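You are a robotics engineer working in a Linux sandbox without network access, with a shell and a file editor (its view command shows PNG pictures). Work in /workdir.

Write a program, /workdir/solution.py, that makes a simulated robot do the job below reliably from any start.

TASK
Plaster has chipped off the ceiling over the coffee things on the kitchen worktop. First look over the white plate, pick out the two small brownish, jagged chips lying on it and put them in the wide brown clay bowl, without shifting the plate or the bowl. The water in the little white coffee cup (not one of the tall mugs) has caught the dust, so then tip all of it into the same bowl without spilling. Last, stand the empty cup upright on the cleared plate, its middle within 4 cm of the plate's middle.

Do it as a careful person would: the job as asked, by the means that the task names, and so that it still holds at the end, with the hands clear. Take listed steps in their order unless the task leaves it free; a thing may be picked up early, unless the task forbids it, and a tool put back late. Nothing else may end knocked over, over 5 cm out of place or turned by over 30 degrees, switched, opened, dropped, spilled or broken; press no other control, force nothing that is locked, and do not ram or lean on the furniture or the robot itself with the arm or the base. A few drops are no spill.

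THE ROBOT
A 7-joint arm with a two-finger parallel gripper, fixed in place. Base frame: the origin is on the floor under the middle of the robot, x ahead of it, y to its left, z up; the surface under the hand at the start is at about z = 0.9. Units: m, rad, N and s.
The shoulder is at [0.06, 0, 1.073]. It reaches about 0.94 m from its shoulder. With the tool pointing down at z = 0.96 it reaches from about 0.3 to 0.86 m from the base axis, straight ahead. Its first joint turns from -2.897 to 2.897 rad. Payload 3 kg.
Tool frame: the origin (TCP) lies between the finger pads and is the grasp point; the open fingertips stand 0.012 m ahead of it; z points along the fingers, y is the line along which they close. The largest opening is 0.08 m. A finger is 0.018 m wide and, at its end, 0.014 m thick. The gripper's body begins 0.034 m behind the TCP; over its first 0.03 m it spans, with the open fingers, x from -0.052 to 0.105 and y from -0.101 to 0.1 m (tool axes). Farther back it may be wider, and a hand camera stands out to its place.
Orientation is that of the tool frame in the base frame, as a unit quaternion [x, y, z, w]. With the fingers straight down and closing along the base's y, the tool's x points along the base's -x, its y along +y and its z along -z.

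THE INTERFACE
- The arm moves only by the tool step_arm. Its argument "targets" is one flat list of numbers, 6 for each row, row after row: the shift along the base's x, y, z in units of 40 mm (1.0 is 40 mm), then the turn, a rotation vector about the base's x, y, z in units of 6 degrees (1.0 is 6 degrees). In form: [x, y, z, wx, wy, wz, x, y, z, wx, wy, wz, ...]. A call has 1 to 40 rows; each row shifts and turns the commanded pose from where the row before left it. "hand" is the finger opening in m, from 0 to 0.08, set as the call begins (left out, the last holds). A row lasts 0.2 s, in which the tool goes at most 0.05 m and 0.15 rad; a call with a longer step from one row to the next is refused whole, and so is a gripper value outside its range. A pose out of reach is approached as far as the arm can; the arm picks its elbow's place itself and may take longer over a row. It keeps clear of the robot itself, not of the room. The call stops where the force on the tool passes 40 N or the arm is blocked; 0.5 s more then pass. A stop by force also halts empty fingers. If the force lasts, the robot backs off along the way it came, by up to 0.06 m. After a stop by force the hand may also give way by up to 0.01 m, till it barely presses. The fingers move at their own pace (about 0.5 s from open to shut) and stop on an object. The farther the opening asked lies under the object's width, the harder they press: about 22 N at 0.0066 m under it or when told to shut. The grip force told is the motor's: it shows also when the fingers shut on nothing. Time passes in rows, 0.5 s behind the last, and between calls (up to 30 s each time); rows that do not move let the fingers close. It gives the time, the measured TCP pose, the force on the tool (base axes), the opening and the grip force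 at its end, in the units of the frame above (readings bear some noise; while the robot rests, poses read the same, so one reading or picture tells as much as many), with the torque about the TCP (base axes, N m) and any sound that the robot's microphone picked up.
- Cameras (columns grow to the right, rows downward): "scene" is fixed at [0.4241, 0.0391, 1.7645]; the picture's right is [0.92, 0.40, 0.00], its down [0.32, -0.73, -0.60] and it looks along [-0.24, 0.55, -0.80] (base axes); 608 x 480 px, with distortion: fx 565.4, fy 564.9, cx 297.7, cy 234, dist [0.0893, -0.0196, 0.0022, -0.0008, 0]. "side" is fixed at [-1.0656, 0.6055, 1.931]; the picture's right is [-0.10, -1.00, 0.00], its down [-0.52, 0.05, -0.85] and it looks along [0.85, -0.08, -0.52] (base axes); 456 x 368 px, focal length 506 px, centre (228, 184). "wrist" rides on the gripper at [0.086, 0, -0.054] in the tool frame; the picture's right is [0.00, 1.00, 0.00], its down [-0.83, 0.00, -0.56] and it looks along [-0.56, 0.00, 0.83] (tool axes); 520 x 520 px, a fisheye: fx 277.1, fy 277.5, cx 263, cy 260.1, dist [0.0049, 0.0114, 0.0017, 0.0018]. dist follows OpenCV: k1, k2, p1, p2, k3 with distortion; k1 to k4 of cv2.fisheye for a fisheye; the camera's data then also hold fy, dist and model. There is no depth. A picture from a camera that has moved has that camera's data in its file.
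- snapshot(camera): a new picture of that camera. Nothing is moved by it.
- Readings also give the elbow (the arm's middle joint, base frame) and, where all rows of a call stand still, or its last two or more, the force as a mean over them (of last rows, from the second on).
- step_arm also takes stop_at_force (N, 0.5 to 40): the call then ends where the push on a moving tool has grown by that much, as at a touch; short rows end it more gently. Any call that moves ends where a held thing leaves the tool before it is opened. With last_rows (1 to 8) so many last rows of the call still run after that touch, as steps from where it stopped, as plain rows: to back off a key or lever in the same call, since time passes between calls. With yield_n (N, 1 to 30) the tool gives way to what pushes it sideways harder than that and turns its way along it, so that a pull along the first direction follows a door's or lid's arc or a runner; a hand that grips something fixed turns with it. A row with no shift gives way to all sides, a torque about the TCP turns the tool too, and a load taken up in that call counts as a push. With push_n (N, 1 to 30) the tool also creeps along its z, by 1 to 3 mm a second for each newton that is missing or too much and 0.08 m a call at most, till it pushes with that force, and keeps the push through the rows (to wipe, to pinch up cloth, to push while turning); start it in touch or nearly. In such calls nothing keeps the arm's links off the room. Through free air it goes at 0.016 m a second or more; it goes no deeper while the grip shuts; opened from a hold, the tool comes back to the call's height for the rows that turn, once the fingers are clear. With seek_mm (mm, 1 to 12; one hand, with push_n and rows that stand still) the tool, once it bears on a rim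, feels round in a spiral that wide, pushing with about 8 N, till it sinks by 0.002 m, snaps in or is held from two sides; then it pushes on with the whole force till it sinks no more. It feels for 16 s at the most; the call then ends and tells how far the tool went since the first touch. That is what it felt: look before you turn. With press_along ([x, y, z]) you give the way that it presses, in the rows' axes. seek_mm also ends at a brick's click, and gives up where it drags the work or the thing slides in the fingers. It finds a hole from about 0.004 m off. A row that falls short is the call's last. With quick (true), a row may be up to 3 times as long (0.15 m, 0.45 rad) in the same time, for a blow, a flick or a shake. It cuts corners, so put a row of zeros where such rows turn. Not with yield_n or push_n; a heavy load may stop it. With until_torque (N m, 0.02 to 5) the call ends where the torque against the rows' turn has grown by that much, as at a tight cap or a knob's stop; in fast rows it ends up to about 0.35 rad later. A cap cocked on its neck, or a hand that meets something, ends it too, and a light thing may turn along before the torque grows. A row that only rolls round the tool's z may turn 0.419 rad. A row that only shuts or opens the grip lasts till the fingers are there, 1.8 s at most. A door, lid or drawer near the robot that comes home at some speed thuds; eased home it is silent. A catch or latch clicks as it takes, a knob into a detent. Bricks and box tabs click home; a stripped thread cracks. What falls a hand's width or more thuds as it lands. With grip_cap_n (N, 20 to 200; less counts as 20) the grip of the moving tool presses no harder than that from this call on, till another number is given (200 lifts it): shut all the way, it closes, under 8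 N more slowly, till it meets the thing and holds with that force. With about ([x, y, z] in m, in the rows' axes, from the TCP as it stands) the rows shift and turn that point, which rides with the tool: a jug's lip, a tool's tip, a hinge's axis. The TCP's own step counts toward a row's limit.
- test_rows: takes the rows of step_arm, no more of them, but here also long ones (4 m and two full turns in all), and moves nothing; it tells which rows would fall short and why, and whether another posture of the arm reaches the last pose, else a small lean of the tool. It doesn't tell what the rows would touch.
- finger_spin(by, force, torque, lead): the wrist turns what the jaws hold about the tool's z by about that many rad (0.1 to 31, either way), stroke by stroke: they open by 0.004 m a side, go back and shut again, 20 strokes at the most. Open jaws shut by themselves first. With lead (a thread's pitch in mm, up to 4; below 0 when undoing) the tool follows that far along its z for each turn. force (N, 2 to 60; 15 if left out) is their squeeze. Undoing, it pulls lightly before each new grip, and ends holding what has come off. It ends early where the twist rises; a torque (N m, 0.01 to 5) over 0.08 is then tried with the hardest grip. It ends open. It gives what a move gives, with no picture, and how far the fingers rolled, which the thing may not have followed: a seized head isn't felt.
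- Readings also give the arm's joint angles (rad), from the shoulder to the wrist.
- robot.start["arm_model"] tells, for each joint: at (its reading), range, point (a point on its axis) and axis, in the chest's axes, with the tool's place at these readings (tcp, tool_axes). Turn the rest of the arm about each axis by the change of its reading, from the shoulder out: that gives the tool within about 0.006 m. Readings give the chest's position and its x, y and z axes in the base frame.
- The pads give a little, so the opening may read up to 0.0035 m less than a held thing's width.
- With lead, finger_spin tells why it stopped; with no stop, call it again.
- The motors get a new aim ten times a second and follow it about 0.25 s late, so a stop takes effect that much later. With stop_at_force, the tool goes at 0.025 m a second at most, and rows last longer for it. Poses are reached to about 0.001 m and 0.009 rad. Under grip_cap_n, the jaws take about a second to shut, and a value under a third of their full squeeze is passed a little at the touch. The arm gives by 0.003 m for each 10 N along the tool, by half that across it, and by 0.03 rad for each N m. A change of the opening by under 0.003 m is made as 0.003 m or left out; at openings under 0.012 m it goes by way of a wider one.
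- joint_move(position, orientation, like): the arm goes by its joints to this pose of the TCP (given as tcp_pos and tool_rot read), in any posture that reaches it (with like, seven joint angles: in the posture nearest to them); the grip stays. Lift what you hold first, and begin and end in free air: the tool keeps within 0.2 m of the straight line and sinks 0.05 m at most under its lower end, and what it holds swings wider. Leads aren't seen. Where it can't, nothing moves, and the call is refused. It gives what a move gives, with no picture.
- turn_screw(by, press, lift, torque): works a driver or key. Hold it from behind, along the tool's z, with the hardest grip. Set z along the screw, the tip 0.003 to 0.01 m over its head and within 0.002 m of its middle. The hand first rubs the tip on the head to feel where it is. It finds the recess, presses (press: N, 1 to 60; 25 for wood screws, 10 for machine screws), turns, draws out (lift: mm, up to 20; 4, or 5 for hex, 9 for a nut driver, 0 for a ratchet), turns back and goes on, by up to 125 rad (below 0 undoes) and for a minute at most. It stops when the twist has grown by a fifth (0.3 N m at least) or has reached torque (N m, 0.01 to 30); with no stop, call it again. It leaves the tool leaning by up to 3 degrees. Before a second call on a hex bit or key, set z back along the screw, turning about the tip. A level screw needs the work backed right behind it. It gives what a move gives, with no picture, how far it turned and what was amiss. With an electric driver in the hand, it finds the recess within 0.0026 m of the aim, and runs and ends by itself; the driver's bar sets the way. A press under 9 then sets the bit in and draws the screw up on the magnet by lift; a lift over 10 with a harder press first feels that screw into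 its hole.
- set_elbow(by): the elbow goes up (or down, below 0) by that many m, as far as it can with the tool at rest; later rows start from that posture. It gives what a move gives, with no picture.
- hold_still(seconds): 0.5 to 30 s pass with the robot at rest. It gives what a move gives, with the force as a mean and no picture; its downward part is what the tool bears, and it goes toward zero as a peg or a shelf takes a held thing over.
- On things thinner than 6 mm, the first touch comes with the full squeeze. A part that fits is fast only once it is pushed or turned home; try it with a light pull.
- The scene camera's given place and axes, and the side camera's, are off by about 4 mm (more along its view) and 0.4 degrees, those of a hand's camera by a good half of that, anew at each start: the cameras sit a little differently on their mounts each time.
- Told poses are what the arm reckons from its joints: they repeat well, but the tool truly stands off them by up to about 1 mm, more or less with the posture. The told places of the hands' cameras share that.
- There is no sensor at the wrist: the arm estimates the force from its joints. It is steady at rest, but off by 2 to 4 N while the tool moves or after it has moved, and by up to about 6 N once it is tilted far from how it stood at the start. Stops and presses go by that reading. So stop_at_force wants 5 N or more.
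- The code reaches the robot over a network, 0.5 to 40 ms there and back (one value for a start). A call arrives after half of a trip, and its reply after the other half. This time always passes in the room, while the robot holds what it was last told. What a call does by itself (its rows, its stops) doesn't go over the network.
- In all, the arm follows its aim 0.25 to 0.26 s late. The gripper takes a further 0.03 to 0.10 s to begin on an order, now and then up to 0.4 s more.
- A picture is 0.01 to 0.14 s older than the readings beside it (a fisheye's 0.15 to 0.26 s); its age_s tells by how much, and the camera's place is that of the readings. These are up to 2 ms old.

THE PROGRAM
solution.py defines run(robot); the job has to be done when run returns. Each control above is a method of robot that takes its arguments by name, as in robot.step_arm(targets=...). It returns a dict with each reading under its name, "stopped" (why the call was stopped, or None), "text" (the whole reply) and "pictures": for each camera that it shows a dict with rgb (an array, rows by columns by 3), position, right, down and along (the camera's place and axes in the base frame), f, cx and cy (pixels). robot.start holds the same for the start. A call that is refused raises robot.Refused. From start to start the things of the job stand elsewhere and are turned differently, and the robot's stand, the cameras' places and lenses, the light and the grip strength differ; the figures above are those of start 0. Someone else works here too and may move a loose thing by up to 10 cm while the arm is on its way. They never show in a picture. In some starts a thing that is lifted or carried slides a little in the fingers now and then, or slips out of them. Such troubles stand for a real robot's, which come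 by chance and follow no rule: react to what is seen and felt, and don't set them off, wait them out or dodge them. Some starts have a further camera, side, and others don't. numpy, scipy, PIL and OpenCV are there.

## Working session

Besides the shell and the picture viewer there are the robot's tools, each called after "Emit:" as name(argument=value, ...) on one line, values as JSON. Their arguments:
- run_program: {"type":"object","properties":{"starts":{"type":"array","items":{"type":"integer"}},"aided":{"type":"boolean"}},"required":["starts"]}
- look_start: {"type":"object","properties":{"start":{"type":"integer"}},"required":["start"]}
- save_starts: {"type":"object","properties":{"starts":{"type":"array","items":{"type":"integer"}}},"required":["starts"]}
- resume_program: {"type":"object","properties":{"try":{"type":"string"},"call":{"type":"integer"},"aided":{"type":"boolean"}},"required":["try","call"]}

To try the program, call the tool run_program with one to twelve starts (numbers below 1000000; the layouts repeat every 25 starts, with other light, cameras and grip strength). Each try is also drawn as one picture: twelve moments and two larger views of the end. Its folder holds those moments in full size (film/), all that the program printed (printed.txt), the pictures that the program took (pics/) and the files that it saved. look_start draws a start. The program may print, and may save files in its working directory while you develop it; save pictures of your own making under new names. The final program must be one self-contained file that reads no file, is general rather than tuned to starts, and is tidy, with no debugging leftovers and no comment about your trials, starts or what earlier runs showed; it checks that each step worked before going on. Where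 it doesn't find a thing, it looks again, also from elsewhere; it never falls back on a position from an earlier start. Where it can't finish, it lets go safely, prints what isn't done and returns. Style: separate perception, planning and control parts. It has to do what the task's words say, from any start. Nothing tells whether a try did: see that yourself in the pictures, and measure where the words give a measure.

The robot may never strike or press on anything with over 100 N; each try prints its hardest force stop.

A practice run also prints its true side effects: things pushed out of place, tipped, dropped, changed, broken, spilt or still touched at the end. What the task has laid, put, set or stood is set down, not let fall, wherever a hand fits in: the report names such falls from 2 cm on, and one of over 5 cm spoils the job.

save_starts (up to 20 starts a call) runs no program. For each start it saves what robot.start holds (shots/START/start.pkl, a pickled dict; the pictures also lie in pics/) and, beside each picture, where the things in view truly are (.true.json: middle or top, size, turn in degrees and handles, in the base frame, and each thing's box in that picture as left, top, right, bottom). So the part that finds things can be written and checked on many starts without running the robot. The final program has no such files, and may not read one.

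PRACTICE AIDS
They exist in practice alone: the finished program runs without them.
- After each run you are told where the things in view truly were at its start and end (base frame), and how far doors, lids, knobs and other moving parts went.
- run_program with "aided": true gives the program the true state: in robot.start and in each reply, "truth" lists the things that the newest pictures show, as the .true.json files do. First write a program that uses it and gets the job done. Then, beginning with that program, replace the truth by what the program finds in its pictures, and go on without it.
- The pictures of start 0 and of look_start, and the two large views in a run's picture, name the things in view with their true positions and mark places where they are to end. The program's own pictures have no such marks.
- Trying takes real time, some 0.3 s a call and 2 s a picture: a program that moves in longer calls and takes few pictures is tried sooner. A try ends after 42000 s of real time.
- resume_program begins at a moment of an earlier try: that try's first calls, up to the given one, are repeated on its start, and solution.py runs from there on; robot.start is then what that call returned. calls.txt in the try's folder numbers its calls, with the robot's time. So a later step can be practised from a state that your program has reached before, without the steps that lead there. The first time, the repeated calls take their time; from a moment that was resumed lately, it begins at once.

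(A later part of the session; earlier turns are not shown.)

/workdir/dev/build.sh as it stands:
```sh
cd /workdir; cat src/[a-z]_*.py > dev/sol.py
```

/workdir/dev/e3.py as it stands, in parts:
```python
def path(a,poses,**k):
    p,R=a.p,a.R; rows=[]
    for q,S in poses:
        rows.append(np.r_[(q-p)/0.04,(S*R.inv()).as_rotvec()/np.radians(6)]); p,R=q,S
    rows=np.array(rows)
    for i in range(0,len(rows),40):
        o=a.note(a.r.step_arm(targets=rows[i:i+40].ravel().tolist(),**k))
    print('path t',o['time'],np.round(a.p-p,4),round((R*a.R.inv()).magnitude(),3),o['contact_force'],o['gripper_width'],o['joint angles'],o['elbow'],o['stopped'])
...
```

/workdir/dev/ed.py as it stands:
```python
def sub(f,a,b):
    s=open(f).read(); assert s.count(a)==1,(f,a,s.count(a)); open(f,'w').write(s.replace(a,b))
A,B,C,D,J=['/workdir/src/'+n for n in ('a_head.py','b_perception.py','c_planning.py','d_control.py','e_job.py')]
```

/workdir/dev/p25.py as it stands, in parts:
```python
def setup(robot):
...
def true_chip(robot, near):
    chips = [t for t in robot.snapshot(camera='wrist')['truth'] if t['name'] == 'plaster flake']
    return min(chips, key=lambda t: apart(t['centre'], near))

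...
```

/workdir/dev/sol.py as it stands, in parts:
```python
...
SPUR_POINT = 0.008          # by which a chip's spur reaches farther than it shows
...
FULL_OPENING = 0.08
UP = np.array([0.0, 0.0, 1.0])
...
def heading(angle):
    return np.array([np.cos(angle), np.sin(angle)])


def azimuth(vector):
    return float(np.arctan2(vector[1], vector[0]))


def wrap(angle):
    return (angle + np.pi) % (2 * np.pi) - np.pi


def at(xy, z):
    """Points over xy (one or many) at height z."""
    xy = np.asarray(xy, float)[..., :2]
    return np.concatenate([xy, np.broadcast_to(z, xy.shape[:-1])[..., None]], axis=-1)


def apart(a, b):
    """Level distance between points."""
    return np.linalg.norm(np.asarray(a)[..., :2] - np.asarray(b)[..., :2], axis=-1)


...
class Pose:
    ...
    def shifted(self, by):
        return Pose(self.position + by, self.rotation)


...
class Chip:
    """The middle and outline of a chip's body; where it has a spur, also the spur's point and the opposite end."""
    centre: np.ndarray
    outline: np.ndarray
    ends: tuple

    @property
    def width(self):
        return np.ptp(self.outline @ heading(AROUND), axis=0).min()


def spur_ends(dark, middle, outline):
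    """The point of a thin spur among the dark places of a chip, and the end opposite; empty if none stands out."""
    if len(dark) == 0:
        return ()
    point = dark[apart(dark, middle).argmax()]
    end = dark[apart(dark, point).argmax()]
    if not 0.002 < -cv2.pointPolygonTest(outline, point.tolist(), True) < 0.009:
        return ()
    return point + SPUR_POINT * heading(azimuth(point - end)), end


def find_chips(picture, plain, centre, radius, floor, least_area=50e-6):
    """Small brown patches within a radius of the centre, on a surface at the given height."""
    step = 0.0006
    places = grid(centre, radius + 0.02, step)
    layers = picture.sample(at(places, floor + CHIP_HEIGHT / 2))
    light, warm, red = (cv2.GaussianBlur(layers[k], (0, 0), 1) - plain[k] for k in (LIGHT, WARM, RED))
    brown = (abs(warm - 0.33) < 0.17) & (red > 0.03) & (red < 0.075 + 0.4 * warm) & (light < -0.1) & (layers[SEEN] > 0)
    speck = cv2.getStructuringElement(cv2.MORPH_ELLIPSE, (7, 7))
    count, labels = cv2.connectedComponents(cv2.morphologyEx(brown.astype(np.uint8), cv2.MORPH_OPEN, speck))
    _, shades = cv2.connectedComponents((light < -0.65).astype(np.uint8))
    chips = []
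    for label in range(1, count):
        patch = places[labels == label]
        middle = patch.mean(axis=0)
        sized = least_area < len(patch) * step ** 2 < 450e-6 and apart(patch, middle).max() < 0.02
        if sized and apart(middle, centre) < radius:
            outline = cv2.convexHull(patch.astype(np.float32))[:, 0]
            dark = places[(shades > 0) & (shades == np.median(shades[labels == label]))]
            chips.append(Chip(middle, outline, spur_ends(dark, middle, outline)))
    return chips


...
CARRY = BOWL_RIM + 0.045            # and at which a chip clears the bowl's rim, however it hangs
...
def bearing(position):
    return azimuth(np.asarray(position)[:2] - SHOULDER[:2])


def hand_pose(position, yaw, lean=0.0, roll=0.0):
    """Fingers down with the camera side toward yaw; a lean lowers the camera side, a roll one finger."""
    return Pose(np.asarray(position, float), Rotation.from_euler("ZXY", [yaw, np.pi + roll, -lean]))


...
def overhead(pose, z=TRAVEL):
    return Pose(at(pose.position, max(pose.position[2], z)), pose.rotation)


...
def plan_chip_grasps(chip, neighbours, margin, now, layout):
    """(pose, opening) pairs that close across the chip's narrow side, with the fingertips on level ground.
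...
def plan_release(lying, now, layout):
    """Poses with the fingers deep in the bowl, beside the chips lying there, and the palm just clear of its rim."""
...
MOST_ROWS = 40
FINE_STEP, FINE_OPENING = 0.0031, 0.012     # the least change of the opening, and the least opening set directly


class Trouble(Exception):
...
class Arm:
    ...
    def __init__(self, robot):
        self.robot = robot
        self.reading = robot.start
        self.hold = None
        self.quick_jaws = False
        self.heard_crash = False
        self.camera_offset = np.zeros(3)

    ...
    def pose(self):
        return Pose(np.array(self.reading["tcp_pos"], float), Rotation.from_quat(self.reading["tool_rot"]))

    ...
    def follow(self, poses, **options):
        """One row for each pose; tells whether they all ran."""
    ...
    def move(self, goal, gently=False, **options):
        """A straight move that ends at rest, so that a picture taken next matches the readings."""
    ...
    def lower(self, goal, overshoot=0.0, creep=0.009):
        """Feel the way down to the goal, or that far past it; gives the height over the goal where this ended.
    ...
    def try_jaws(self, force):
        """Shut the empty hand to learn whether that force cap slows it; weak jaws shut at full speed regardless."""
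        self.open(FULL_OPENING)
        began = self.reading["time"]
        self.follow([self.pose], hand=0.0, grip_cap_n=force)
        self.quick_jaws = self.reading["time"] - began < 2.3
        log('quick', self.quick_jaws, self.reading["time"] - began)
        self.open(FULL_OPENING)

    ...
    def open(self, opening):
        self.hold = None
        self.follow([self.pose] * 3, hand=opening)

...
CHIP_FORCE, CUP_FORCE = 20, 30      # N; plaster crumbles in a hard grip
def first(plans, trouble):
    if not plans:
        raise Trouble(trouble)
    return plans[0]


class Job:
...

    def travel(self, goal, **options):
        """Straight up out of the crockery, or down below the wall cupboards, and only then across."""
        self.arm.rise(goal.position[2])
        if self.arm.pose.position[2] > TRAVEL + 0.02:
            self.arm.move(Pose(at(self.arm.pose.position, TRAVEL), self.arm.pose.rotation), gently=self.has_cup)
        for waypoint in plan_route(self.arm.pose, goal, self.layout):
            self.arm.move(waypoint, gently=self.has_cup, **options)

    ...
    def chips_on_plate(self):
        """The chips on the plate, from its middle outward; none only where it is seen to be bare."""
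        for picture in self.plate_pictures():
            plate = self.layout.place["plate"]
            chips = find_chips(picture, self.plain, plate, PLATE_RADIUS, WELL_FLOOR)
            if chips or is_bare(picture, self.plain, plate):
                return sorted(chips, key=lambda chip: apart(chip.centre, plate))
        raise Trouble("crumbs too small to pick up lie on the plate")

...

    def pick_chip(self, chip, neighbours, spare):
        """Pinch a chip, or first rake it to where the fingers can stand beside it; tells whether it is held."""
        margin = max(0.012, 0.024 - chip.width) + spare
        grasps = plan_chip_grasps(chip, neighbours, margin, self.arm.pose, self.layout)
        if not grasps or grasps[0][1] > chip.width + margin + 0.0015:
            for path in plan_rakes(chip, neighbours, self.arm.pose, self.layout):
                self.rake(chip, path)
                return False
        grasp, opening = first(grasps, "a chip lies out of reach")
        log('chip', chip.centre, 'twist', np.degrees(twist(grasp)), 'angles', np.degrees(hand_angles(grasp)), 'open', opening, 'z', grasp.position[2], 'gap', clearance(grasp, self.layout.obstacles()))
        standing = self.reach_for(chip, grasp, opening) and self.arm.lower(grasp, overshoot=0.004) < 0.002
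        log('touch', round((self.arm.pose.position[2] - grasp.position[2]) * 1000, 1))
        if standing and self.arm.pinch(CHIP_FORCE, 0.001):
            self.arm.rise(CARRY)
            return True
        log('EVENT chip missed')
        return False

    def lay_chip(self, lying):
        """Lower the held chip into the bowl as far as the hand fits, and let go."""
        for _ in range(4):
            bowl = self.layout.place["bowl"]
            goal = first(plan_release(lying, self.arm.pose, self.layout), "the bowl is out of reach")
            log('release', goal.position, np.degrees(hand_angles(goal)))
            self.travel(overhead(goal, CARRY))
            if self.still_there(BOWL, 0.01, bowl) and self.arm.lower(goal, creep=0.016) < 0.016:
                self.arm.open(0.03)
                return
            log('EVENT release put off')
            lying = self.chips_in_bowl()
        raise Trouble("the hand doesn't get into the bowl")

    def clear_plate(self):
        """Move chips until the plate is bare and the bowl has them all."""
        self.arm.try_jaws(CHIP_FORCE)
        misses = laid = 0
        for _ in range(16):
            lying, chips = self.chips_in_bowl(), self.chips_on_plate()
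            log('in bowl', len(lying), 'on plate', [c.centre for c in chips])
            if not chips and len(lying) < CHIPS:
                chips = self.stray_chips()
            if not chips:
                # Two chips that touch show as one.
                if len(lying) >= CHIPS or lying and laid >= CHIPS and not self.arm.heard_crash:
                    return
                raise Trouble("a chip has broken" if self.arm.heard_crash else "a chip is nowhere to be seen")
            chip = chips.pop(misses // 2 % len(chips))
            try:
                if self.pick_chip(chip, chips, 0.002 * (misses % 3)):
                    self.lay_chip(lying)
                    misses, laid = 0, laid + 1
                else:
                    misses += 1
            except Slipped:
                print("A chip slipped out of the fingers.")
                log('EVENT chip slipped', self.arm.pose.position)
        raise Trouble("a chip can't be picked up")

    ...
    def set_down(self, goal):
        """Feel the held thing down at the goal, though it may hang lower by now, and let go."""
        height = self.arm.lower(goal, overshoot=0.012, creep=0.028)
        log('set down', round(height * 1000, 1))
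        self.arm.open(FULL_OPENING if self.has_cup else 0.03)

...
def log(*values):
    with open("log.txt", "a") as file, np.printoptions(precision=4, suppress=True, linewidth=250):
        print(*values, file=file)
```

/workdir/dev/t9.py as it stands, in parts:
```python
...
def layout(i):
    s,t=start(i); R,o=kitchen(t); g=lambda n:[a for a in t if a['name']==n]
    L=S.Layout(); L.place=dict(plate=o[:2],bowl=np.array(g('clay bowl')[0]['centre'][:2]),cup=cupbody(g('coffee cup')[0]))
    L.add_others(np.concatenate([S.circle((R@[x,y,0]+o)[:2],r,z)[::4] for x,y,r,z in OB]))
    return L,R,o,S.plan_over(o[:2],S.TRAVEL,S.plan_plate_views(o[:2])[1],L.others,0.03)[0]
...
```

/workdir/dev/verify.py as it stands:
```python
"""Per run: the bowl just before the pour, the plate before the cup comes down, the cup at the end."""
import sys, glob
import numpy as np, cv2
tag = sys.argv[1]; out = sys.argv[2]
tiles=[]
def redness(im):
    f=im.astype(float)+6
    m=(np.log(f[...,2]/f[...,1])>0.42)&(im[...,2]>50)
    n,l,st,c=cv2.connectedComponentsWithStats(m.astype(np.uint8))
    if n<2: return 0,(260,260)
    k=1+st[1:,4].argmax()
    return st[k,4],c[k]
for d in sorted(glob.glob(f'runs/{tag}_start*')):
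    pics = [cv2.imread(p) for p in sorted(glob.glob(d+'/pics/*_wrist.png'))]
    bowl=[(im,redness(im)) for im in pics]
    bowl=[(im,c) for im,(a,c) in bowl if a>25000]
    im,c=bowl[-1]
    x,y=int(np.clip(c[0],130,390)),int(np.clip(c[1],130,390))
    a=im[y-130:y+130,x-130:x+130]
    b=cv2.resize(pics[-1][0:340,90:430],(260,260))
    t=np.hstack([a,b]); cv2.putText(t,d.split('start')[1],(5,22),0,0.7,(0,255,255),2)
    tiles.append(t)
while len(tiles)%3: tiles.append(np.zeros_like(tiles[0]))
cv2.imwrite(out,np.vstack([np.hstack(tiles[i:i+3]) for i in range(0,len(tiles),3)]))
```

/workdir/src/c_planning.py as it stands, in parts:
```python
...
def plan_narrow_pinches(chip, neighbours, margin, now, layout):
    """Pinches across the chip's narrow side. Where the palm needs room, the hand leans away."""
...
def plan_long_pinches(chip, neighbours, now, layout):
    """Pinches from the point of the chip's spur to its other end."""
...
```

```bash
cd /workdir; python - <<'EOF'
import sys; sys.path.insert(0,'dev')
from ed import *
sub(D,'''        """Shut the empty hand to learn whether that force cap slows it; weak jaws shut at full speed regardless."""
        self.open(FULL_OPENING)
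''','''        """Shut the empty hand to learn how hard its full squeeze is, and whether that force cap slows it."""
        self.follow([self.pose] * 3, hand=0.0, grip_cap_n=NO_CAP)
        self.hard_jaws = self.reading["gripper_force"] > HARD_SQUEEZE
        log('hard', self.hard_jaws, self.reading["gripper_force"])
        self.open(FULL_OPENING)
''')
sub(D,'''        self.quick_jaws = False
        self.heard_crash = False
''','''        self.quick_jaws = self.hard_jaws = self.heard_crash = False
''')
sub(D,'''and the least opening set directly
''','''and the least opening set directly
NO_CAP, HARD_SQUEEZE = 200, 28.5            # N; jaws that shut on nothing with more than that can crush plaster
''')
sub(J,'''    def pick_chip(self, chip, neighbours, spare):
        """Pinch a chip, or first rake it to where the fingers can stand beside it; tells whether it is held."""
        margin = max(0.012, 0.024 - chip.width) + spare
        grasps = plan_chip_grasps(chip, neighbours, margin, self.arm.pose, self.layout)
        if not grasps or grasps[0][1] > chip.width + margin + 0.0015:
''','''    def pick_chip(self, chip, neighbours, misses):
        """Pinch a chip, or first rake it to where the fingers can stand beside it; tells whether it is held.

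        A chip with a spur rolls on edge in a narrow pinch, and so thin a thing gets the full squeeze.
        Hard jaws therefore take it by its ends.
        """
        margin = max(0.012, 0.024 - chip.width) + 0.002 * (misses % 3)
        narrow = plan_narrow_pinches(chip, neighbours, margin, self.arm.pose, self.layout)
        if self.arm.hard_jaws and chip.ends and misses < 6:
            fitting = plan_long_pinches(chip, neighbours, self.arm.pose, self.layout)
        else:
            fitting = [(pose, opening) for pose, opening in narrow[:1] if opening <= chip.width + margin + 0.0015]
        if not fitting:
''')
sub(J,'first(grasps, "a chip lies out of reach")','first(fitting + narrow, "a chip lies out of reach")')
sub(J,'self.pick_chip(chip, chips, 0.002 * (misses % 3))','self.pick_chip(chip, chips, misses)')
sub(J,'''            goal = first(plan_release(lying, self.arm.pose, self.layout), "the bowl is out of reach")
''','''            goal = first(plan_release(lying, self.release, self.arm.pose, self.layout), "the bowl is out of reach")
''')
sub(J,'''                self.arm.open(0.03)
                return
''','''                self.arm.open(self.release)
                return
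''')
sub(J,'self.arm.open(FULL_OPENING if self.has_cup else 0.03)','self.arm.open(self.release)')
sub(J,'''    def travel(self, goal''','''    @property
    def release(self):
        """The opening at which the fingers are clear of what they hold."""
        return FULL_OPENING if self.has_cup else max(0.03, self.arm.opening + 0.01)

    def travel(self, goal''')
sub(J,'''        """The chips on the plate, from its middle outward; none only where it is seen to be bare."""''','''        """The chips on the plate, from its middle outward, one with a spur later; none only if it is seen bare."""''')
sub(J,'key=lambda chip: apart(chip.centre, plate))','key=lambda chip: apart(chip.centre, plate) + 0.015 * bool(chip.ends))')
EOF
sh dev/build.sh; python dev/final.py; cp solution.py /tmp/final2_try.py
cat > dev/p27.py <<'EOF'

def run(robot):
    job, arm = setup(robot); rng = np.random.default_rng(SEED)
    arm.try_jaws(CHIP_FORCE); print('hard', arm.hard_jaws, 'quick', arm.quick_jaws); arm.hard_jaws = True
    done = misses = 0
    while done < COUNT and misses < 8:
        chips = job.chips_on_plate(); plate = job.layout.place['plate']
        if not chips: print('gone'); return
        chip = chips[0]; tr = true_chip(robot, chip.centre); ty = np.radians(tr['yaw'])
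        out = [f'tilt{tr["tilt"]:.0f} r{apart(chip.centre, plate)*1e3:.0f}']
        if chip.ends: out += ['off%.0f' % np.degrees(wrap(azimuth(chip.ends[1] - chip.ends[0]) - ty))]
        else: out += ['NOSPUR']
        ok = job.pick_chip(chip, [], misses)
        if not ok:
            misses += 1; print(*out, 'no: z%.0f w%.1f' % ((arm.pose.position[2] - 0.92) * 1e3, arm.opening * 1e3), 'CRASH' * arm.heard_crash)
        else:
            done += 1; misses = 0; out += ['w%.1f' % (arm.opening * 1e3)]
            try:
                yaw2 = bearing(plate) + np.radians(rng.uniform(100, 340))
                back = hand_pose(at(plate + rng.uniform(-0.013, 0.013, 2), 0.9205), yaw2)
                arm.move(overhead(back, CARRY)); arm.follow([arm.pose] * 15); out += ['> w%.1f' % (arm.opening * 1e3)]
                arm.move(back.shifted(0.02 * UP))
                if done not in DROPS: arm.lower(back, creep=0.012)
                arm.open(0.045)
            except Slipped:
                out += ['slipped']
            print(*out, 'CRASH' * arm.heard_crash)
        if arm.heard_crash: return
EOF
sed -n '1,/^def series/p' dev/p25.py | head -n -1 > dev/p_setup.py
(cat dev/sol.py dev/p_setup.py dev/p27.py; echo "SEED, COUNT, DROPS = 3, 14, (8, 9, 10, 11, 12)") > solution.py
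```

```text
unused ['_', '__init__', 'run']
undefined []
1218 lines; long: []
```

Emit:
resume_program(try="070_start703", call=42, aided=true)

```text
start 703: the program ran to its end; ended at 445 s after 182 calls; force stops 0; side effects: flake is still touched; picture: runs/086_start703/film.png
truly, at the start (base frame, m): plaster flake middle [0.229, 0.511, 0.91], turned 0.0 degrees; clay bowl middle [0.541, 0.539, 0.931], turned -7.0 degrees; plaster flake middle [0.29, 0.55, 0.91], turned 1.0 degrees; coffee cup middle [0.073, 0.694, 0.926], turned -49.0 degrees; side plate middle [0.26, 0.53, 0.908], turned 0.0 degrees; cleaning cloth middle [-0.09, 0.579, 0.905], its own corners [[-0.134, 0.525, 0.903], [-0.129, 0.523, 0.905], [-0.127, 0.524, 0.906], [-0.132, 0.527, 0.909]], 27% lying open
truly, at the end (base frame, m): plaster flake middle [0.534, 0.543, 0.908], turned -7.0 degrees; clay bowl middle [0.541, 0.539, 0.931], turned -7.0 degrees; plaster flake middle [0.237, 0.523, 1.022], turned -66.0 degrees; coffee cup middle [0.073, 0.694, 0.926], turned -49.0 degrees; side plate middle [0.262, 0.533, 0.908], turned 0.0 degrees; programme dial middle [0.091, 0.412, 0.763], turned to 0.0 degrees (shut 0.0, open 300.0); mug middle [0.396, 0.808, 0.947], turned 10.0 degrees; cream pot middle [0.075, 0.815, 0.933], turned 0.0 degrees; cleaning cloth middle [-0.09, 0.579, 0.905], its own corners [[-0.134, 0.525, 0.903], [-0.129, 0.523, 0.905], [-0.127, 0.524, 0.906], [-0.132, 0.527, 0.909]], 27% lying open; mug middle [0.225, 0.881, 0.947], turned 80.0 degrees; spin speed dial middle [-0.01, 0.412, 0.755], turned to 60.0 degrees (shut 0.0, open 120.0); mug middle [0.325, 0.899, 0.947], turned -20.0 degrees; mug middle [0.119, 0.903, 0.947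], turned 170.0 degrees; crock lid middle [0.505, 0.83, 1.086], turned 0.0 degrees; storage crock middle [0.505, 0.83, 0.985], turned 0.0 degrees; oven timer dial middle [0.506, 0.28, 0.785], turned to -0.0 degrees (shut 0.0, open 270.0)
truly, parts that move: programme dial turns from 0 (shut) to 300 (open) degrees: 0 at the start, 0 to 0 on the way, 0 at the end; spin speed dial turns from 0 (shut) to 120 (open) degrees: 60 at the start, 60 to 60 on the way, 60 at the end; oven timer dial turns from 0 (shut) to 270 (open) degrees: -0 at the start, -0 to -0 on the way, -0 at the end; half load button slides from 0 (shut) to 4 (open) mm: -0 at the start, -0 to -0 on the way, -0 at the end; washer start button slides from 0 (shut) to 4 (open) mm: -0 at the start, -0 to -0 on the way, -0 at the end; washer power button slides from 0 (shut) to 4 (open) mm: -0 at the start, -0 to -0 on the way, -0 at the end
hard False quick False
tilt15 r38 off-10 no: z4 w0.0 
tilt15 r16 off-8 w29.9 > w29.9 
tilt15 r8 off-6 w29.9 slipped 
tilt19 r56 off-7 no: z3 w0.0 
tilt15 r18 off-7 w29.9 > w29.9 
tilt15 r15 off-7 w29.9 slipped 
tilt176 r28 off8 no: z4 w0.0 
tilt176 r19 off4 no: z20 w0.0 
tilt176 r25 off9 no: z20 w0.0 
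tilt176 r28 off8 no: z5 w0.0 
tilt176 r21 off3 no: z20 w0.0 
tilt176 r23 off9 no: z20 w0.0 
tilt176 r49 NOSPUR no: z3 w0.0 
tilt176 r14 off9 w13.3 > w13.3 
tilt176 r5 off11 w28.1 > w28.1 
gone
```

```bash
cd /workdir; sed -E "s/ q \[.*\] el \[[^]]*\]//; s/err \[[^]]*\] //" runs/086_start703/log.txt | cut -c1-170 > /tmp/l.txt; head -8 /tmp/l.txt; grep -n "left" /tmp/l.txt; for n in $(grep -n "left" /tmp/l.txt | cut -d: -f1 | head -2); do sed -n "$((n-5)),$((n+1))p" /tmp/l.txt; echo; done; tail -12 /tmp/l.txt
```

```text
  rows 30 [0.232, 0.5424, 1.0402] F [-0.5, -1.6, -0.7] w 0.0795 0.0 
  rows 39 [0.2875, 0.5206, 1.0395] F [-1.7, -1.1, -0.2] w 0.0795 0.0 
measure plate 0.86 [0.259  0.5338] 0.0941 1.0
measure plate 0.85 [0.2622 0.5295] 0.0942 1.0
  rows 3 [0.2875, 0.5206, 1.0395] F [-1.5, -1.0, -0.3] w 0.0 23.6 
hard False 23.6
  rows 3 [0.2875, 0.5206, 1.0395] F [-1.6, -1.1, -0.3] w 0.08 0.1 
  rows 1 [0.2875, 0.5206, 1.0395] F [-1.5, -1.0, -0.3] w 0.0 32.1 
45:  rows 26 [0.2526, 0.5372, 1.006] F [-0.4, -1.3, -2.0] w 0.0116 0.0 stopped in row 10: the held thing left the tool; the commanded pose is now the measured one
82:  rows 20 [0.2569, 0.5332, 1.0059] F [-1.0, -0.1, -0.7] w 0.0125 0.2 stopped in row 13: the held thing left the tool; the commanded pose is now the measured one
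  rows 5 [0.2544, 0.5406, 0.9604] F [-0.5, 0.2, 0.3] w 0.038 0.1 
  rows 20 [0.2543, 0.5407, 0.9204] F [-1.4, 0.0, -0.2] w 0.038 0.1 stopped in row 19: the force on the tool changed by as much as was asked; the commanded pose now lies o
touch 0.4
  rows 5 [0.254, 0.5405, 0.9402] F [-0.6, -1.4, -0.2] w 0.0299 20.2 
  rows 7 [0.2536, 0.5402, 1.006] F [-0.4, 0.0, -0.7] w 0.0299 20.3 
  rows 26 [0.2526, 0.5372, 1.006] F [-0.4, -1.3, -2.0] w 0.0116 0.0 stopped in row 10: the held thing left the tool; the commanded pose is now the measured one
  rows 18 [0.2505, 0.5303, 1.006] F [-0.7, 0.1, -0.9] w 0.0006 0.1 

  rows 5 [0.2535, 0.5373, 0.96] F [-1.4, 0.8, -0.8] w 0.0409 0.0 
  rows 20 [0.2536, 0.5378, 0.9203] F [-0.5, -1.7, 2.0] w 0.0409 0.0 stopped in row 18: the force on the tool changed by as much as was asked; the commanded pose now lies 
touch 0.3
  rows 5 [0.2535, 0.5375, 0.9402] F [-0.9, 0.0, -1.6] w 0.0299 19.2 
  rows 7 [0.254, 0.5379, 1.0062] F [-0.6, 0.1, -1.4] w 0.0299 21.1 
  rows 20 [0.2569, 0.5332, 1.0059] F [-1.0, -0.1, -0.7] w 0.0125 0.2 stopped in row 13: the held thing left the tool; the commanded pose is now the measured one
  rows 6 [0.2581, 0.5314, 1.0059] F [-0.7, -1.3, -0.9] w 0.0 32.7 

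touch 0.2
  rows 5 [0.2675, 0.5329, 0.9401] F [-1.3, -0.7, -0.6] w 0.0281 19.5 
  rows 7 [0.2673, 0.5329, 1.0062] F [-0.2, -0.8, -0.4] w 0.0281 19.4 
  rows 25 [0.2624, 0.5351, 1.0062] F [-0.3, 0.7, -1.7] w 0.0281 20.2 
  rows 22 [0.2571, 0.537, 1.0063] F [-0.9, -0.4, -0.5] w 0.0281 19.2 
  rows 15 [0.2571, 0.537, 1.0063] F [-1.0, -0.4, -0.5] w 0.0281 19.1 
  rows 5 [0.257, 0.5373, 0.9401] F [-1.8, 0.1, -0.8] w 0.0281 19.0 
  rows 14 [0.2571, 0.5372, 0.9208] F [-0.9, -0.1, -0.4] w 0.0281 19.0 
  rows 3 [0.2571, 0.5372, 0.9208] F [-0.8, 0.0, -0.3] w 0.045 0.1 
  rows 10 [0.2567, 0.5368, 1.0298] F [-1.5, 0.5, -0.5] w 0.045 0.1 
  rows 3 [0.2404, 0.5142, 1.0301] F [-0.3, -0.5, -0.6] w 0.045 0.0 
measure plate 0.86 [0.2633 0.5332] 0.0949 1.0
```

```bash
cd /workdir; sed -n 1,8p runs/086_start703/calls.txt; tail -n +43 runs/086_start703/calls.txt | head -10; python - <<'EOF'
import sys; sys.path.insert(0,'dev')
from ed import *
sub(D,'''        self.follow([self.pose] * 3, hand=0.0, grip_cap_n=NO_CAP)
''','''        self.follow([self.pose], hand=0.0, grip_cap_n=NO_CAP)
        log('first', self.reading["gripper_force"], self.reading["time"])
        self.reading = self.robot.hold_still(seconds=1.5)
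''')
s=open('dev/p27.py').read()
s=s.replace("        else: out += ['NOSPUR']\n","        else: out += ['NOSPUR']\n        if chip.ends: out += ['side%.1f' % ((chip.centre - chip.ends[0]) @ heading(azimuth(chip.ends[1] - chip.ends[0]) + np.pi / 2) * 1e3)]\n        if tr['tilt'] > 90: chip.ends = ()\n")
open('dev/p27.py','w').write(s)
EOF
sh dev/build.sh; (cat dev/sol.py dev/p_setup.py dev/p27.py; echo "SEED, COUNT, DROPS = 3, 16, (13, 14, 15)") > solution.py
```

```text
1 2.9 s joint_move
2 2.9 s snapshot
3 4.6 s step_arm
4 4.6 s snapshot
5 6.2 s step_arm
6 6.2 s snapshot
7 7.8 s step_arm
8 7.8 s snapshot
43 73.5 s snapshot
44 80.1 s step_arm
45 80.1 s snapshot
46 88.5 s step_arm
47 88.5 s snapshot
48 90.1 s step_arm
49 91.7 s step_arm
50 96.0 s step_arm
51 97.5 s step_arm
52 99.7 s step_arm
```

Emit:
resume_program(try="070_start700", call=42, aided=true)

```text
start 700: the program ran to its end; ended at 558 s after 256 calls; force stops 0; side effects: plate is still touched; picture: runs/087_start700/film.png
truly, at the start (base frame, m): plaster flake middle [0.179, 0.511, 0.91], turned 0.0 degrees; clay bowl middle [0.481, 0.532, 0.931], turned 97.0 degrees; plaster flake middle [0.24, 0.55, 0.91], turned 1.0 degrees; coffee cup middle [0.254, 0.681, 0.926], turned 84.0 degrees; side plate middle [0.21, 0.53, 0.908], turned 0.0 degrees
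truly, at the end (base frame, m): plaster flake middle [0.475, 0.536, 0.908], turned -5.0 degrees; clay bowl middle [0.481, 0.532, 0.931], turned 97.0 degrees; plaster flake middle [0.223, 0.521, 0.91], turned 98.0 degrees; coffee cup middle [0.254, 0.681, 0.926], turned 84.0 degrees; side plate middle [0.211, 0.53, 0.908], turned 1.0 degrees; mug middle [0.346, 0.808, 0.947], turned 10.0 degrees; mug middle [0.175, 0.881, 0.947], turned 80.0 degrees; cream pot middle [0.025, 0.815, 0.933], turned 0.0 degrees; oven timer dial middle [0.456, 0.28, 0.785], turned to -0.0 degrees (shut 0.0, open 270.0); cleaning cloth middle [-0.14, 0.579, 0.905], its own corners [[-0.184, 0.525, 0.903], [-0.179, 0.523, 0.905], [-0.177, 0.524, 0.906], [-0.182, 0.527, 0.909]], 27% lying open; mug middle [0.275, 0.899, 0.947], turned -20.0 degrees; storage crock middle [0.455, 0.83, 0.985], turned 0.0 degrees; mug middle [0.069, 0.903, 0.947], turned 170.0 degrees; crock lid middle [0.455, 0.83, 1.086], turned 0.0 degrees
truly, parts that move: oven timer dial turns from 0 (shut) to 270 (open) degrees: -0 at the start, -0 to -0 on the way, -0 at the end
hard False quick False
tilt15 r38 off-9 side-2.3 no: z3 w0.0 
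tilt15 r15 off-11 side-1.1 w30.1 > w30.1 
tilt15 r7 off-6 side-1.9 w30.1 > w30.1 
tilt15 r4 off-5 side-2.3 w29.8 > w29.8 
tilt15 r7 off-13 side-1.4 w30.1 > w30.1 
tilt15 r5 off-10 side-1.5 w30.1 > w30.1 
tilt15 r9 off-5 side-2.3 w29.8 > w29.8 
tilt15 r12 off-11 side-2.1 w30.1 > w30.1 
tilt15 r9 off-10 side-1.6 w30.1 > w30.1 
tilt15 r9 off-7 side-2.5 w29.8 > w29.8 
tilt15 r7 off-5 side-2.7 w29.8 > w29.8 
tilt15 r12 off-13 side-1.0 w30.1 > w30.1 
tilt15 r6 off-12 side-1.3 w30.1 > w30.1 
tilt15 r14 off-11 side-2.2 w30.1 > w30.1 
tilt15 r8 off-7 side-2.4 w30.1 > w30.1 
tilt15 r10 off-14 side-1.6 w30.1 > w30.1 
tilt15 r9 off-13 side-1.6 w30.1 > w30.1
```

```bash
cd /workdir; grep -E "^(first|hard|quick)" runs/087_start700/log.txt; python - <<'EOF'
import sys; sys.path.insert(0,'dev')
from ed import *
s=open(B).read()
a=s.index('def spur_ends('); b=s.index('def find_chips(')
s=s[:a]+'''def spur_ends(dark, middle, outline):
    """The point of the thin, dark spur that a chip is propped on, and the end opposite; empty if there is none.

    Seen from that point the chip's body lies to the right. The other way up the chip lies flat.
    """
    if len(dark) == 0:
        return ()
    point = dark[apart(dark, middle).argmax()]
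    end = dark[apart(dark, point).argmax()]
    along = azimuth(end - point)
    stands_out = 0.0015 < -cv2.pointPolygonTest(outline, point.tolist(), True) < 0.009
    propped = stands_out and (middle - point) @ heading(along - np.pi / 2) > 0
    return (point - SPUR_POINT * heading(along), end) if propped else ()


'''+s[b:]
open(B,'w').write(s)
sub(B,'''"""The middle and outline of a chip's body; where it has a spur, also the spur's point and the opposite end."""''','''"""The middle and outline of a chip's body; where it is propped on a spur, also its two ends."""''')
sub(J,'''A chip with a spur rolls on edge''','''A propped chip rolls on edge''')
sub(J,'''one with a spur later; none only if it is seen bare."""''','''a propped one later; none only if it is seen bare."""''')
sub(J,"log('in bowl', len(lying), 'on plate', [c.centre for c in chips])","log('in bowl', len(lying), 'on plate', [(c.centre, bool(c.ends)) for c in chips])")
EOF
sh dev/build.sh; python dev/t43.py | cut -c1-60; cp dev/sol.py solution.py
```

```text
first 25.4 87.9
hard False 26.1
quick False 3.1999999999999886
dark 48 spur 48 [2.5, 2.5, 2.7, 2.7, 2.7, 2.7, 3.0, 3.0, 3.0
tan 36 spur 0 [-0.6, -0.6, -0.6, -0.6, -0.4, 0.0, 0.0, 0.0, 
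[-9.7 28.4 -0.9  2. ] [1.7 0.9 0.8 0.8] [-13.9  26.8  -2.7  
```

Emit:
run_program(starts=[703,523,4])

```text
start 703: the program ran to its end; ended at 208 s after 121 calls; force stops 0; side effects: none; picture: runs/088_start703/film.png
truly, at the start (base frame, m): plaster flake middle [0.229, 0.511, 0.91], turned 0.0 degrees; clay bowl middle [0.541, 0.539, 0.931], turned -7.0 degrees; plaster flake middle [0.29, 0.55, 0.91], turned 1.0 degrees; coffee cup middle [0.073, 0.694, 0.926], turned -49.0 degrees; side plate middle [0.26, 0.53, 0.908], turned 0.0 degrees; cleaning cloth middle [-0.09, 0.579, 0.905], its own corners [[-0.134, 0.525, 0.903], [-0.129, 0.523, 0.905], [-0.127, 0.524, 0.906], [-0.132, 0.527, 0.909]], 27% lying open
truly, at the end (base frame, m): plaster flake middle [0.514, 0.525, 0.909], turned 75.0 degrees; clay bowl middle [0.541, 0.539, 0.931], turned -7.0 degrees; coffee cup middle [0.252, 0.531, 0.934], turned -169.0 degrees; side plate middle [0.259, 0.532, 0.908], turned 1.0 degrees
truly, parts that move: programme dial turns from 0 (shut) to 300 (open) degrees: 0 at the start, 0 to 0 on the way, 0 at the end; spin speed dial turns from 0 (shut) to 120 (open) degrees: 60 at the start, 60 to 60 on the way, 60 at the end; oven timer dial turns from 0 (shut) to 270 (open) degrees: -0 at the start, -0 to -0 on the way, -0 at the end; half load button slides from 0 (shut) to 4 (open) mm: -0 at the start, -0 to -0 on the way, -0 at the end; washer start button slides from 0 (shut) to 4 (open) mm: -0 at the start, -0 to -0 on the way, -0 at the end; oven mode dial turns from 0 (shut) to 180 (open) degrees: 0 at the start, 0 to 0 on the way, 0 at the end
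A chip slipped out of the fingers.

start 523: the program ran to its end; ended at 221 s after 133 calls; force stops 0; side effects: none; picture: runs/088_start523/film.png
truly, at the start (base frame, m): plaster flake middle [0.417, 0.234, 0.91], turned -45.0 degrees; clay bowl middle [0.657, 0.021, 0.931], turned -14.0 degrees; plaster flake middle [0.488, 0.219, 0.91], turned -44.0 degrees; coffee cup middle [0.362, 0.404, 0.926], turned 158.0 degrees; side plate middle [0.453, 0.226, 0.908], turned -45.0 degrees
truly, at the end (base frame, m): clay bowl middle [0.657, 0.021, 0.931], turned -14.0 degrees; coffee cup middle [0.448, 0.233, 0.934], turned 136.0 degrees; side plate middle [0.452, 0.226, 0.908], turned -45.0 degrees; crock lid middle [0.838, 0.265, 1.086], turned -45.0 degrees
truly, parts that move: programme dial turns from 0 (shut) to 300 (open) degrees: 0 at the start, 0 to 0 on the way, 0 at the end; spin speed dial turns from 0 (shut) to 120 (open) degrees: 60 at the start, 60 to 60 on the way, 60 at the end; oven timer dial turns from 0 (shut) to 270 (open) degrees: -0 at the start, -0 to -0 on the way, -0 at the end

start 4: the program ran to its end; ended at 182 s after 120 calls; force stops 0; side effects: none; picture: runs/088_start4/film.png
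truly, at the start (base frame, m): plaster flake middle [0.229, 0.461, 0.91], turned 0.0 degrees; clay bowl middle [0.486, 0.443, 0.931], turned -83.0 degrees; plaster flake middle [0.29, 0.5, 0.91], turned 1.0 degrees; coffee cup middle [0.077, 0.473, 0.926], turned 135.0 degrees; side plate middle [0.26, 0.48, 0.908], turned 0.0 degrees
truly, at the end (base frame, m): clay bowl middle [0.486, 0.443, 0.931], turned -83.0 degrees; coffee cup middle [0.255, 0.488, 0.934], turned 130.0 degrees; side plate middle [0.26, 0.48, 0.908], turned 0.0 degrees
truly, parts that move: programme dial turns from 0 (shut) to 300 (open) degrees: 0 at the start, 0 to 0 on the way, 0 at the end; spin speed dial turns from 0 (shut) to 120 (open) degrees: 60 at the start, 60 to 60 on the way, 60 at the end; oven timer dial turns from 0 (shut) to 270 (open) degrees: -0 at the start, -0 to -0 on the way, -0 at the end; soap drawer slides from 0 (shut) to 160 (open) mm: 0 at the start, 0 to 0 on the way, 0 at the end
```

```bash
cd /workdir; for s in 703 523 4; do echo "== $s"; sed -E "s/ q \[.*\] el \[[^]]*\]//; s/err \[[^]]*\] //" runs/088_start$s/log.txt | grep -E -A1 "^(hard|in bowl|touch|EVENT|release)|left the tool" | grep -v "^--\|^measure\|^rows" | cut -c1-130; done; python dev/verify.py 088 /tmp/v2.png
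```

```text
== 703
hard False 27.4
  rows 3 [0.2858, 0.5242, 1.0408] F [-0.9, -0.7, -0.4] w 0.0795 0.0 
in bowl 0 on plate [(array([0.2325, 0.5091]), False), (array([0.2942, 0.5499]), True)]
chip [0.2325 0.5091] twist 130.28834843457 angles [201.2766  -0.      -0.    ] open 0.02407221202725392 z 0.92 gap 0.0369999999999
touch 0.3
  rows 5 [0.2355, 0.5093, 0.9401] F [-0.2, 0.8, -1.3] w 0.0146 19.4 
release [0.5405 0.54   0.931 ] [203.3349  -0.      -0.    ]
  rows 13 [0.5328, 0.5388, 1.0059] F [-1.2, -1.4, -1.0] w 0.0 20.4 stopped in row 11: the held thing left the tool; the commanded 
EVENT chip slipped [0.5328 0.5388 1.0059]
  rows 4 [0.5327, 0.5389, 1.0298] F [-1.2, 0.8, -0.6] w 0.0 21.1 
in bowl 1 on plate [(array([0.2946, 0.5493]), True)]
chip [0.2946 0.5493] twist 140.0057976246796 angles [206.8716  -0.      -0.    ] open 0.024027690864422396 z 0.920193410040842 gap
touch 0.1
  rows 5 [0.2946, 0.5488, 0.9402] F [-0.6, -0.6, -1.0] w 0.0002 0.1 
EVENT chip missed
  rows 9 [0.2941, 0.5497, 1.03] F [-1.2, 0.3, 0.0] w 0.0002 0.1 
in bowl 1 on plate [(array([0.2696, 0.5398]), True)]
chip [0.2696 0.5398] twist 140.01228947411533 angles [208.7766  -0.      -0.    ] open 0.025992297545790726 z 0.92 gap 0.036999999
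touch 0.3
  rows 5 [0.2698, 0.539, 0.9399] F [-0.3, -0.6, -0.3] w 0.0041 22.1 
release [0.5402 0.5387 0.931 ] [208.2897  -0.      -0.    ]
  rows 12 [0.5403, 0.539, 1.0054] F [-1.6, 0.3, -0.1] w 0.0041 21.6 
in bowl 2 on plate []
  rows 11 [0.1101, 0.7203, 1.0293] F [-0.6, -1.0, -0.3] w 0.08 0.1 
== 523
hard True 34.0
  rows 3 [0.4742, 0.199, 1.0401] F [0.8, -0.5, 1.2] w 0.0801 0.1 
in bowl 0 on plate [(array([0.4178, 0.2324]), False), (array([0.4904, 0.2175]), True)]
chip [0.4178 0.2324] twist 120.38723464801524 angles [152.9972  -0.      -0.    ] open 0.024017135598230918 z 0.9201448158743657 g
touch 0.3
  rows 5 [0.4209, 0.2303, 0.9407] F [1.8, -1.0, -0.3] w 0.0147 17.9 
release [0.6573 0.023  0.931 ] [152.2099  -0.      -0.    ]
  rows 13 [0.6571, 0.023, 1.0062] F [0.8, -0.7, -0.2] w 0.0147 18.3 
in bowl 1 on plate [(array([0.4903, 0.2172]), True)]
EVENT rake [0.4903 0.2172] [164.8991  14.3239  -0.    ] 13
  rows 7 [0.5144, 0.2117, 1.0301] F [0.0, -1.0, 0.6] w 0.0497 0.1 
in bowl 1 on plate [(array([0.4667, 0.2297]), True)]
chip [0.4667 0.2297] twist 129.71618543972974 angles [159.444  -0.     -0.   ] open 0.03950560898876208 z 0.92 gap 0.0369999999999
touch 0.8
  rows 5 [0.4709, 0.2337, 0.9402] F [0.4, -2.9, 1.2] w 0.0301 17.7 
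release [0.6744 0.0104 0.931 ] [160.9716  -0.      -0.    ]
  rows 13 [0.6735, 0.0102, 1.0054] F [1.1, 1.1, -0.8] w 0.0301 16.7 
in bowl 2 on plate []
  rows 8 [0.4213, 0.3848, 1.0301] F [0.0, -2.3, -1.0] w 0.0801 0.1 
== 4
hard False 24.5
  rows 3 [0.2881, 0.4722, 1.0404] F [-0.9, 0.7, -0.1] w 0.08 0.1 
in bowl 0 on plate [(array([0.2316, 0.4583]), False), (array([0.2937, 0.4987]), True)]
chip [0.2316 0.4583] twist 130.31616666285018 angles [199.471  -0.     -0.   ] open 0.023930397080231466 z 0.92 gap 0.012206221158
touch 0.8
  rows 5 [0.234, 0.4582, 0.9405] F [-0.2, 0.1, 1.0] w 0.0147 16.7 
release [0.4847 0.4435 0.931 ] [201.2436   0.      -0.    ]
  rows 11 [0.485, 0.4436, 1.0061] F [-1.8, 0.4, -0.4] w 0.0147 16.6 
in bowl 1 on plate [(array([0.294, 0.499]), True)]
chip [0.294 0.499] twist 134.79338313915002 angles [199.878  -0.     -0.   ] open 0.024141569068660287 z 0.9200172335245059 gap 0.
touch 0.6
  rows 5 [0.2909, 0.498, 0.935] F [-0.3, 0.1, -0.2] w 0.004 20.6 stopped in row 4: the held thing left the tool; the commanded pos
  rows 7 [0.2913, 0.4976, 1.0055] F [0.0, 0.7, 0.3] w 0.004 20.5 
release [0.5026 0.4543 0.931 ] [200.7455  -0.      -0.    ]
  rows 10 [0.5021, 0.4544, 1.0064] F [-1.4, 0.7, 0.6] w 0.004 20.5 
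in bowl 2 on plate []
  rows 8 [0.1302, 0.4851, 1.03] F [-0.4, 1.2, 0.5] w 0.08 0.1 
```

View /tmp/v2.png

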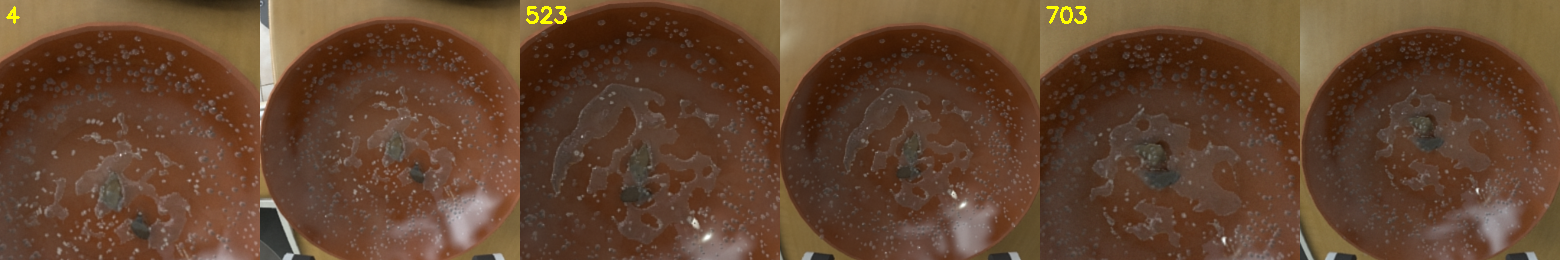

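```bash
cd /workdir; cat > solution.py <<'EOF'
def run(robot):
    def go(hand, rows=1, **k):
        return robot.step_arm(targets=[0.0] * 6 * rows, hand=hand, **k)
    go(0.08, grip_cap_n=200)
    for opening in (0.08, 0.05, 0.03, 0.02, 0.012):
        out = []
        for _ in range(5):
            go(opening, 3); a = go(0.0)['gripper_force']; b = go(0.0)['gripper_force']
            out.append('%.0f/%.0f' % (a, b))
        print(opening, *out)
EOF
```

```text
(no output)
```

Emit:
run_program(starts=[4,523,700], aided=true)

```text
start 4: the program ran to its end; ended at 76 s after 76 calls; force stops 0; side effects: none; picture: runs/089_start4/film.png
truly, at the start (base frame, m): plaster flake middle [0.229, 0.461, 0.91], turned 0.0 degrees; clay bowl middle [0.486, 0.443, 0.931], turned -83.0 degrees; plaster flake middle [0.29, 0.5, 0.91], turned 1.0 degrees; coffee cup middle [0.077, 0.473, 0.926], turned 135.0 degrees; side plate middle [0.26, 0.48, 0.908], turned 0.0 degrees
truly, at the end (base frame, m): plaster flake middle [0.229, 0.461, 0.91], turned 0.0 degrees; clay bowl middle [0.486, 0.443, 0.931], turned -83.0 degrees; plaster flake middle [0.29, 0.5, 0.91], turned 1.0 degrees; coffee cup middle [0.077, 0.473, 0.926], turned 135.0 degrees; side plate middle [0.26, 0.48, 0.908], turned 0.0 degrees
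0.08 25/24 34/35 35/35 34/35 25/24
0.05 23/24 35/35 31/32 34/34 34/34
0.03 35/34 35/35 35/35 35/35 34/35
0.02 35/34 35/35 35/34 35/35 35/35
0.012 35/35 35/35 35/35 35/35 35/35

start 523: the program ran to its end; ended at 79 s after 76 calls; force stops 0; side effects: none; picture: runs/089_start523/film.png
truly, at the start (base frame, m): plaster flake middle [0.417, 0.234, 0.91], turned -45.0 degrees; clay bowl middle [0.657, 0.021, 0.931], turned -14.0 degrees; plaster flake middle [0.488, 0.219, 0.91], turned -44.0 degrees; coffee cup middle [0.362, 0.404, 0.926], turned 158.0 degrees; side plate middle [0.453, 0.226, 0.908], turned -45.0 degrees
truly, at the end (base frame, m): plaster flake middle [0.417, 0.234, 0.91], turned -45.0 degrees; clay bowl middle [0.657, 0.021, 0.931], turned -14.0 degrees; plaster flake middle [0.488, 0.219, 0.91], turned -44.0 degrees; coffee cup middle [0.362, 0.404, 0.926], turned 158.0 degrees; side plate middle [0.453, 0.226, 0.908], turned -45.0 degrees
0.08 34/34 25/24 34/34 34/33 35/34
0.05 23/23 34/33 34/34 34/34 34/34
0.03 34/34 34/34 34/34 34/34 34/34
0.02 34/35 34/34 34/34 34/34 34/34
0.012 35/33 34/34 34/34 34/34 34/34

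start 700: the program ran to its end; ended at 79 s after 76 calls; force stops 0; side effects: none; picture: runs/089_start700/film.png
truly, at the start (base frame, m): plaster flake middle [0.179, 0.511, 0.91], turned 0.0 degrees; clay bowl middle [0.481, 0.532, 0.931], turned 97.0 degrees; plaster flake middle [0.24, 0.55, 0.91], turned 1.0 degrees; coffee cup middle [0.254, 0.681, 0.926], turned 84.0 degrees; side plate middle [0.21, 0.53, 0.908], turned 0.0 degrees
truly, at the end (base frame, m): plaster flake middle [0.179, 0.511, 0.91], turned 0.0 degrees; clay bowl middle [0.481, 0.532, 0.931], turned 97.0 degrees; plaster flake middle [0.24, 0.55, 0.91], turned 1.0 degrees; coffee cup middle [0.254, 0.681, 0.926], turned 84.0 degrees; side plate middle [0.21, 0.53, 0.908], turned 0.0 degrees
0.08 26/26 26/26 24/24 26/26 24/24
0.05 25/26 25/24 25/25 26/26 26/25
0.03 26/26 26/26 26/26 26/26 26/26
0.02 26/26 26/26 26/26 26/26 25/26
0.012 26/26 25/26 26/26 26/26 26/26
```

```bash
cd /workdir; python - <<'EOF'
import sys; sys.path.insert(0,'dev')
from ed import *
sub(D,'''        self.follow([self.pose], hand=0.0, grip_cap_n=NO_CAP)
        log('first', self.reading["gripper_force"], self.reading["time"])
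        self.reading = self.robot.hold_still(seconds=1.5)
''','''        self.open(0.02)
        self.follow([self.pose] * 2, hand=0.0, grip_cap_n=NO_CAP)
''')
EOF
sh dev/build.sh; cp dev/sol.py solution.py
```

```text
(no output)
```

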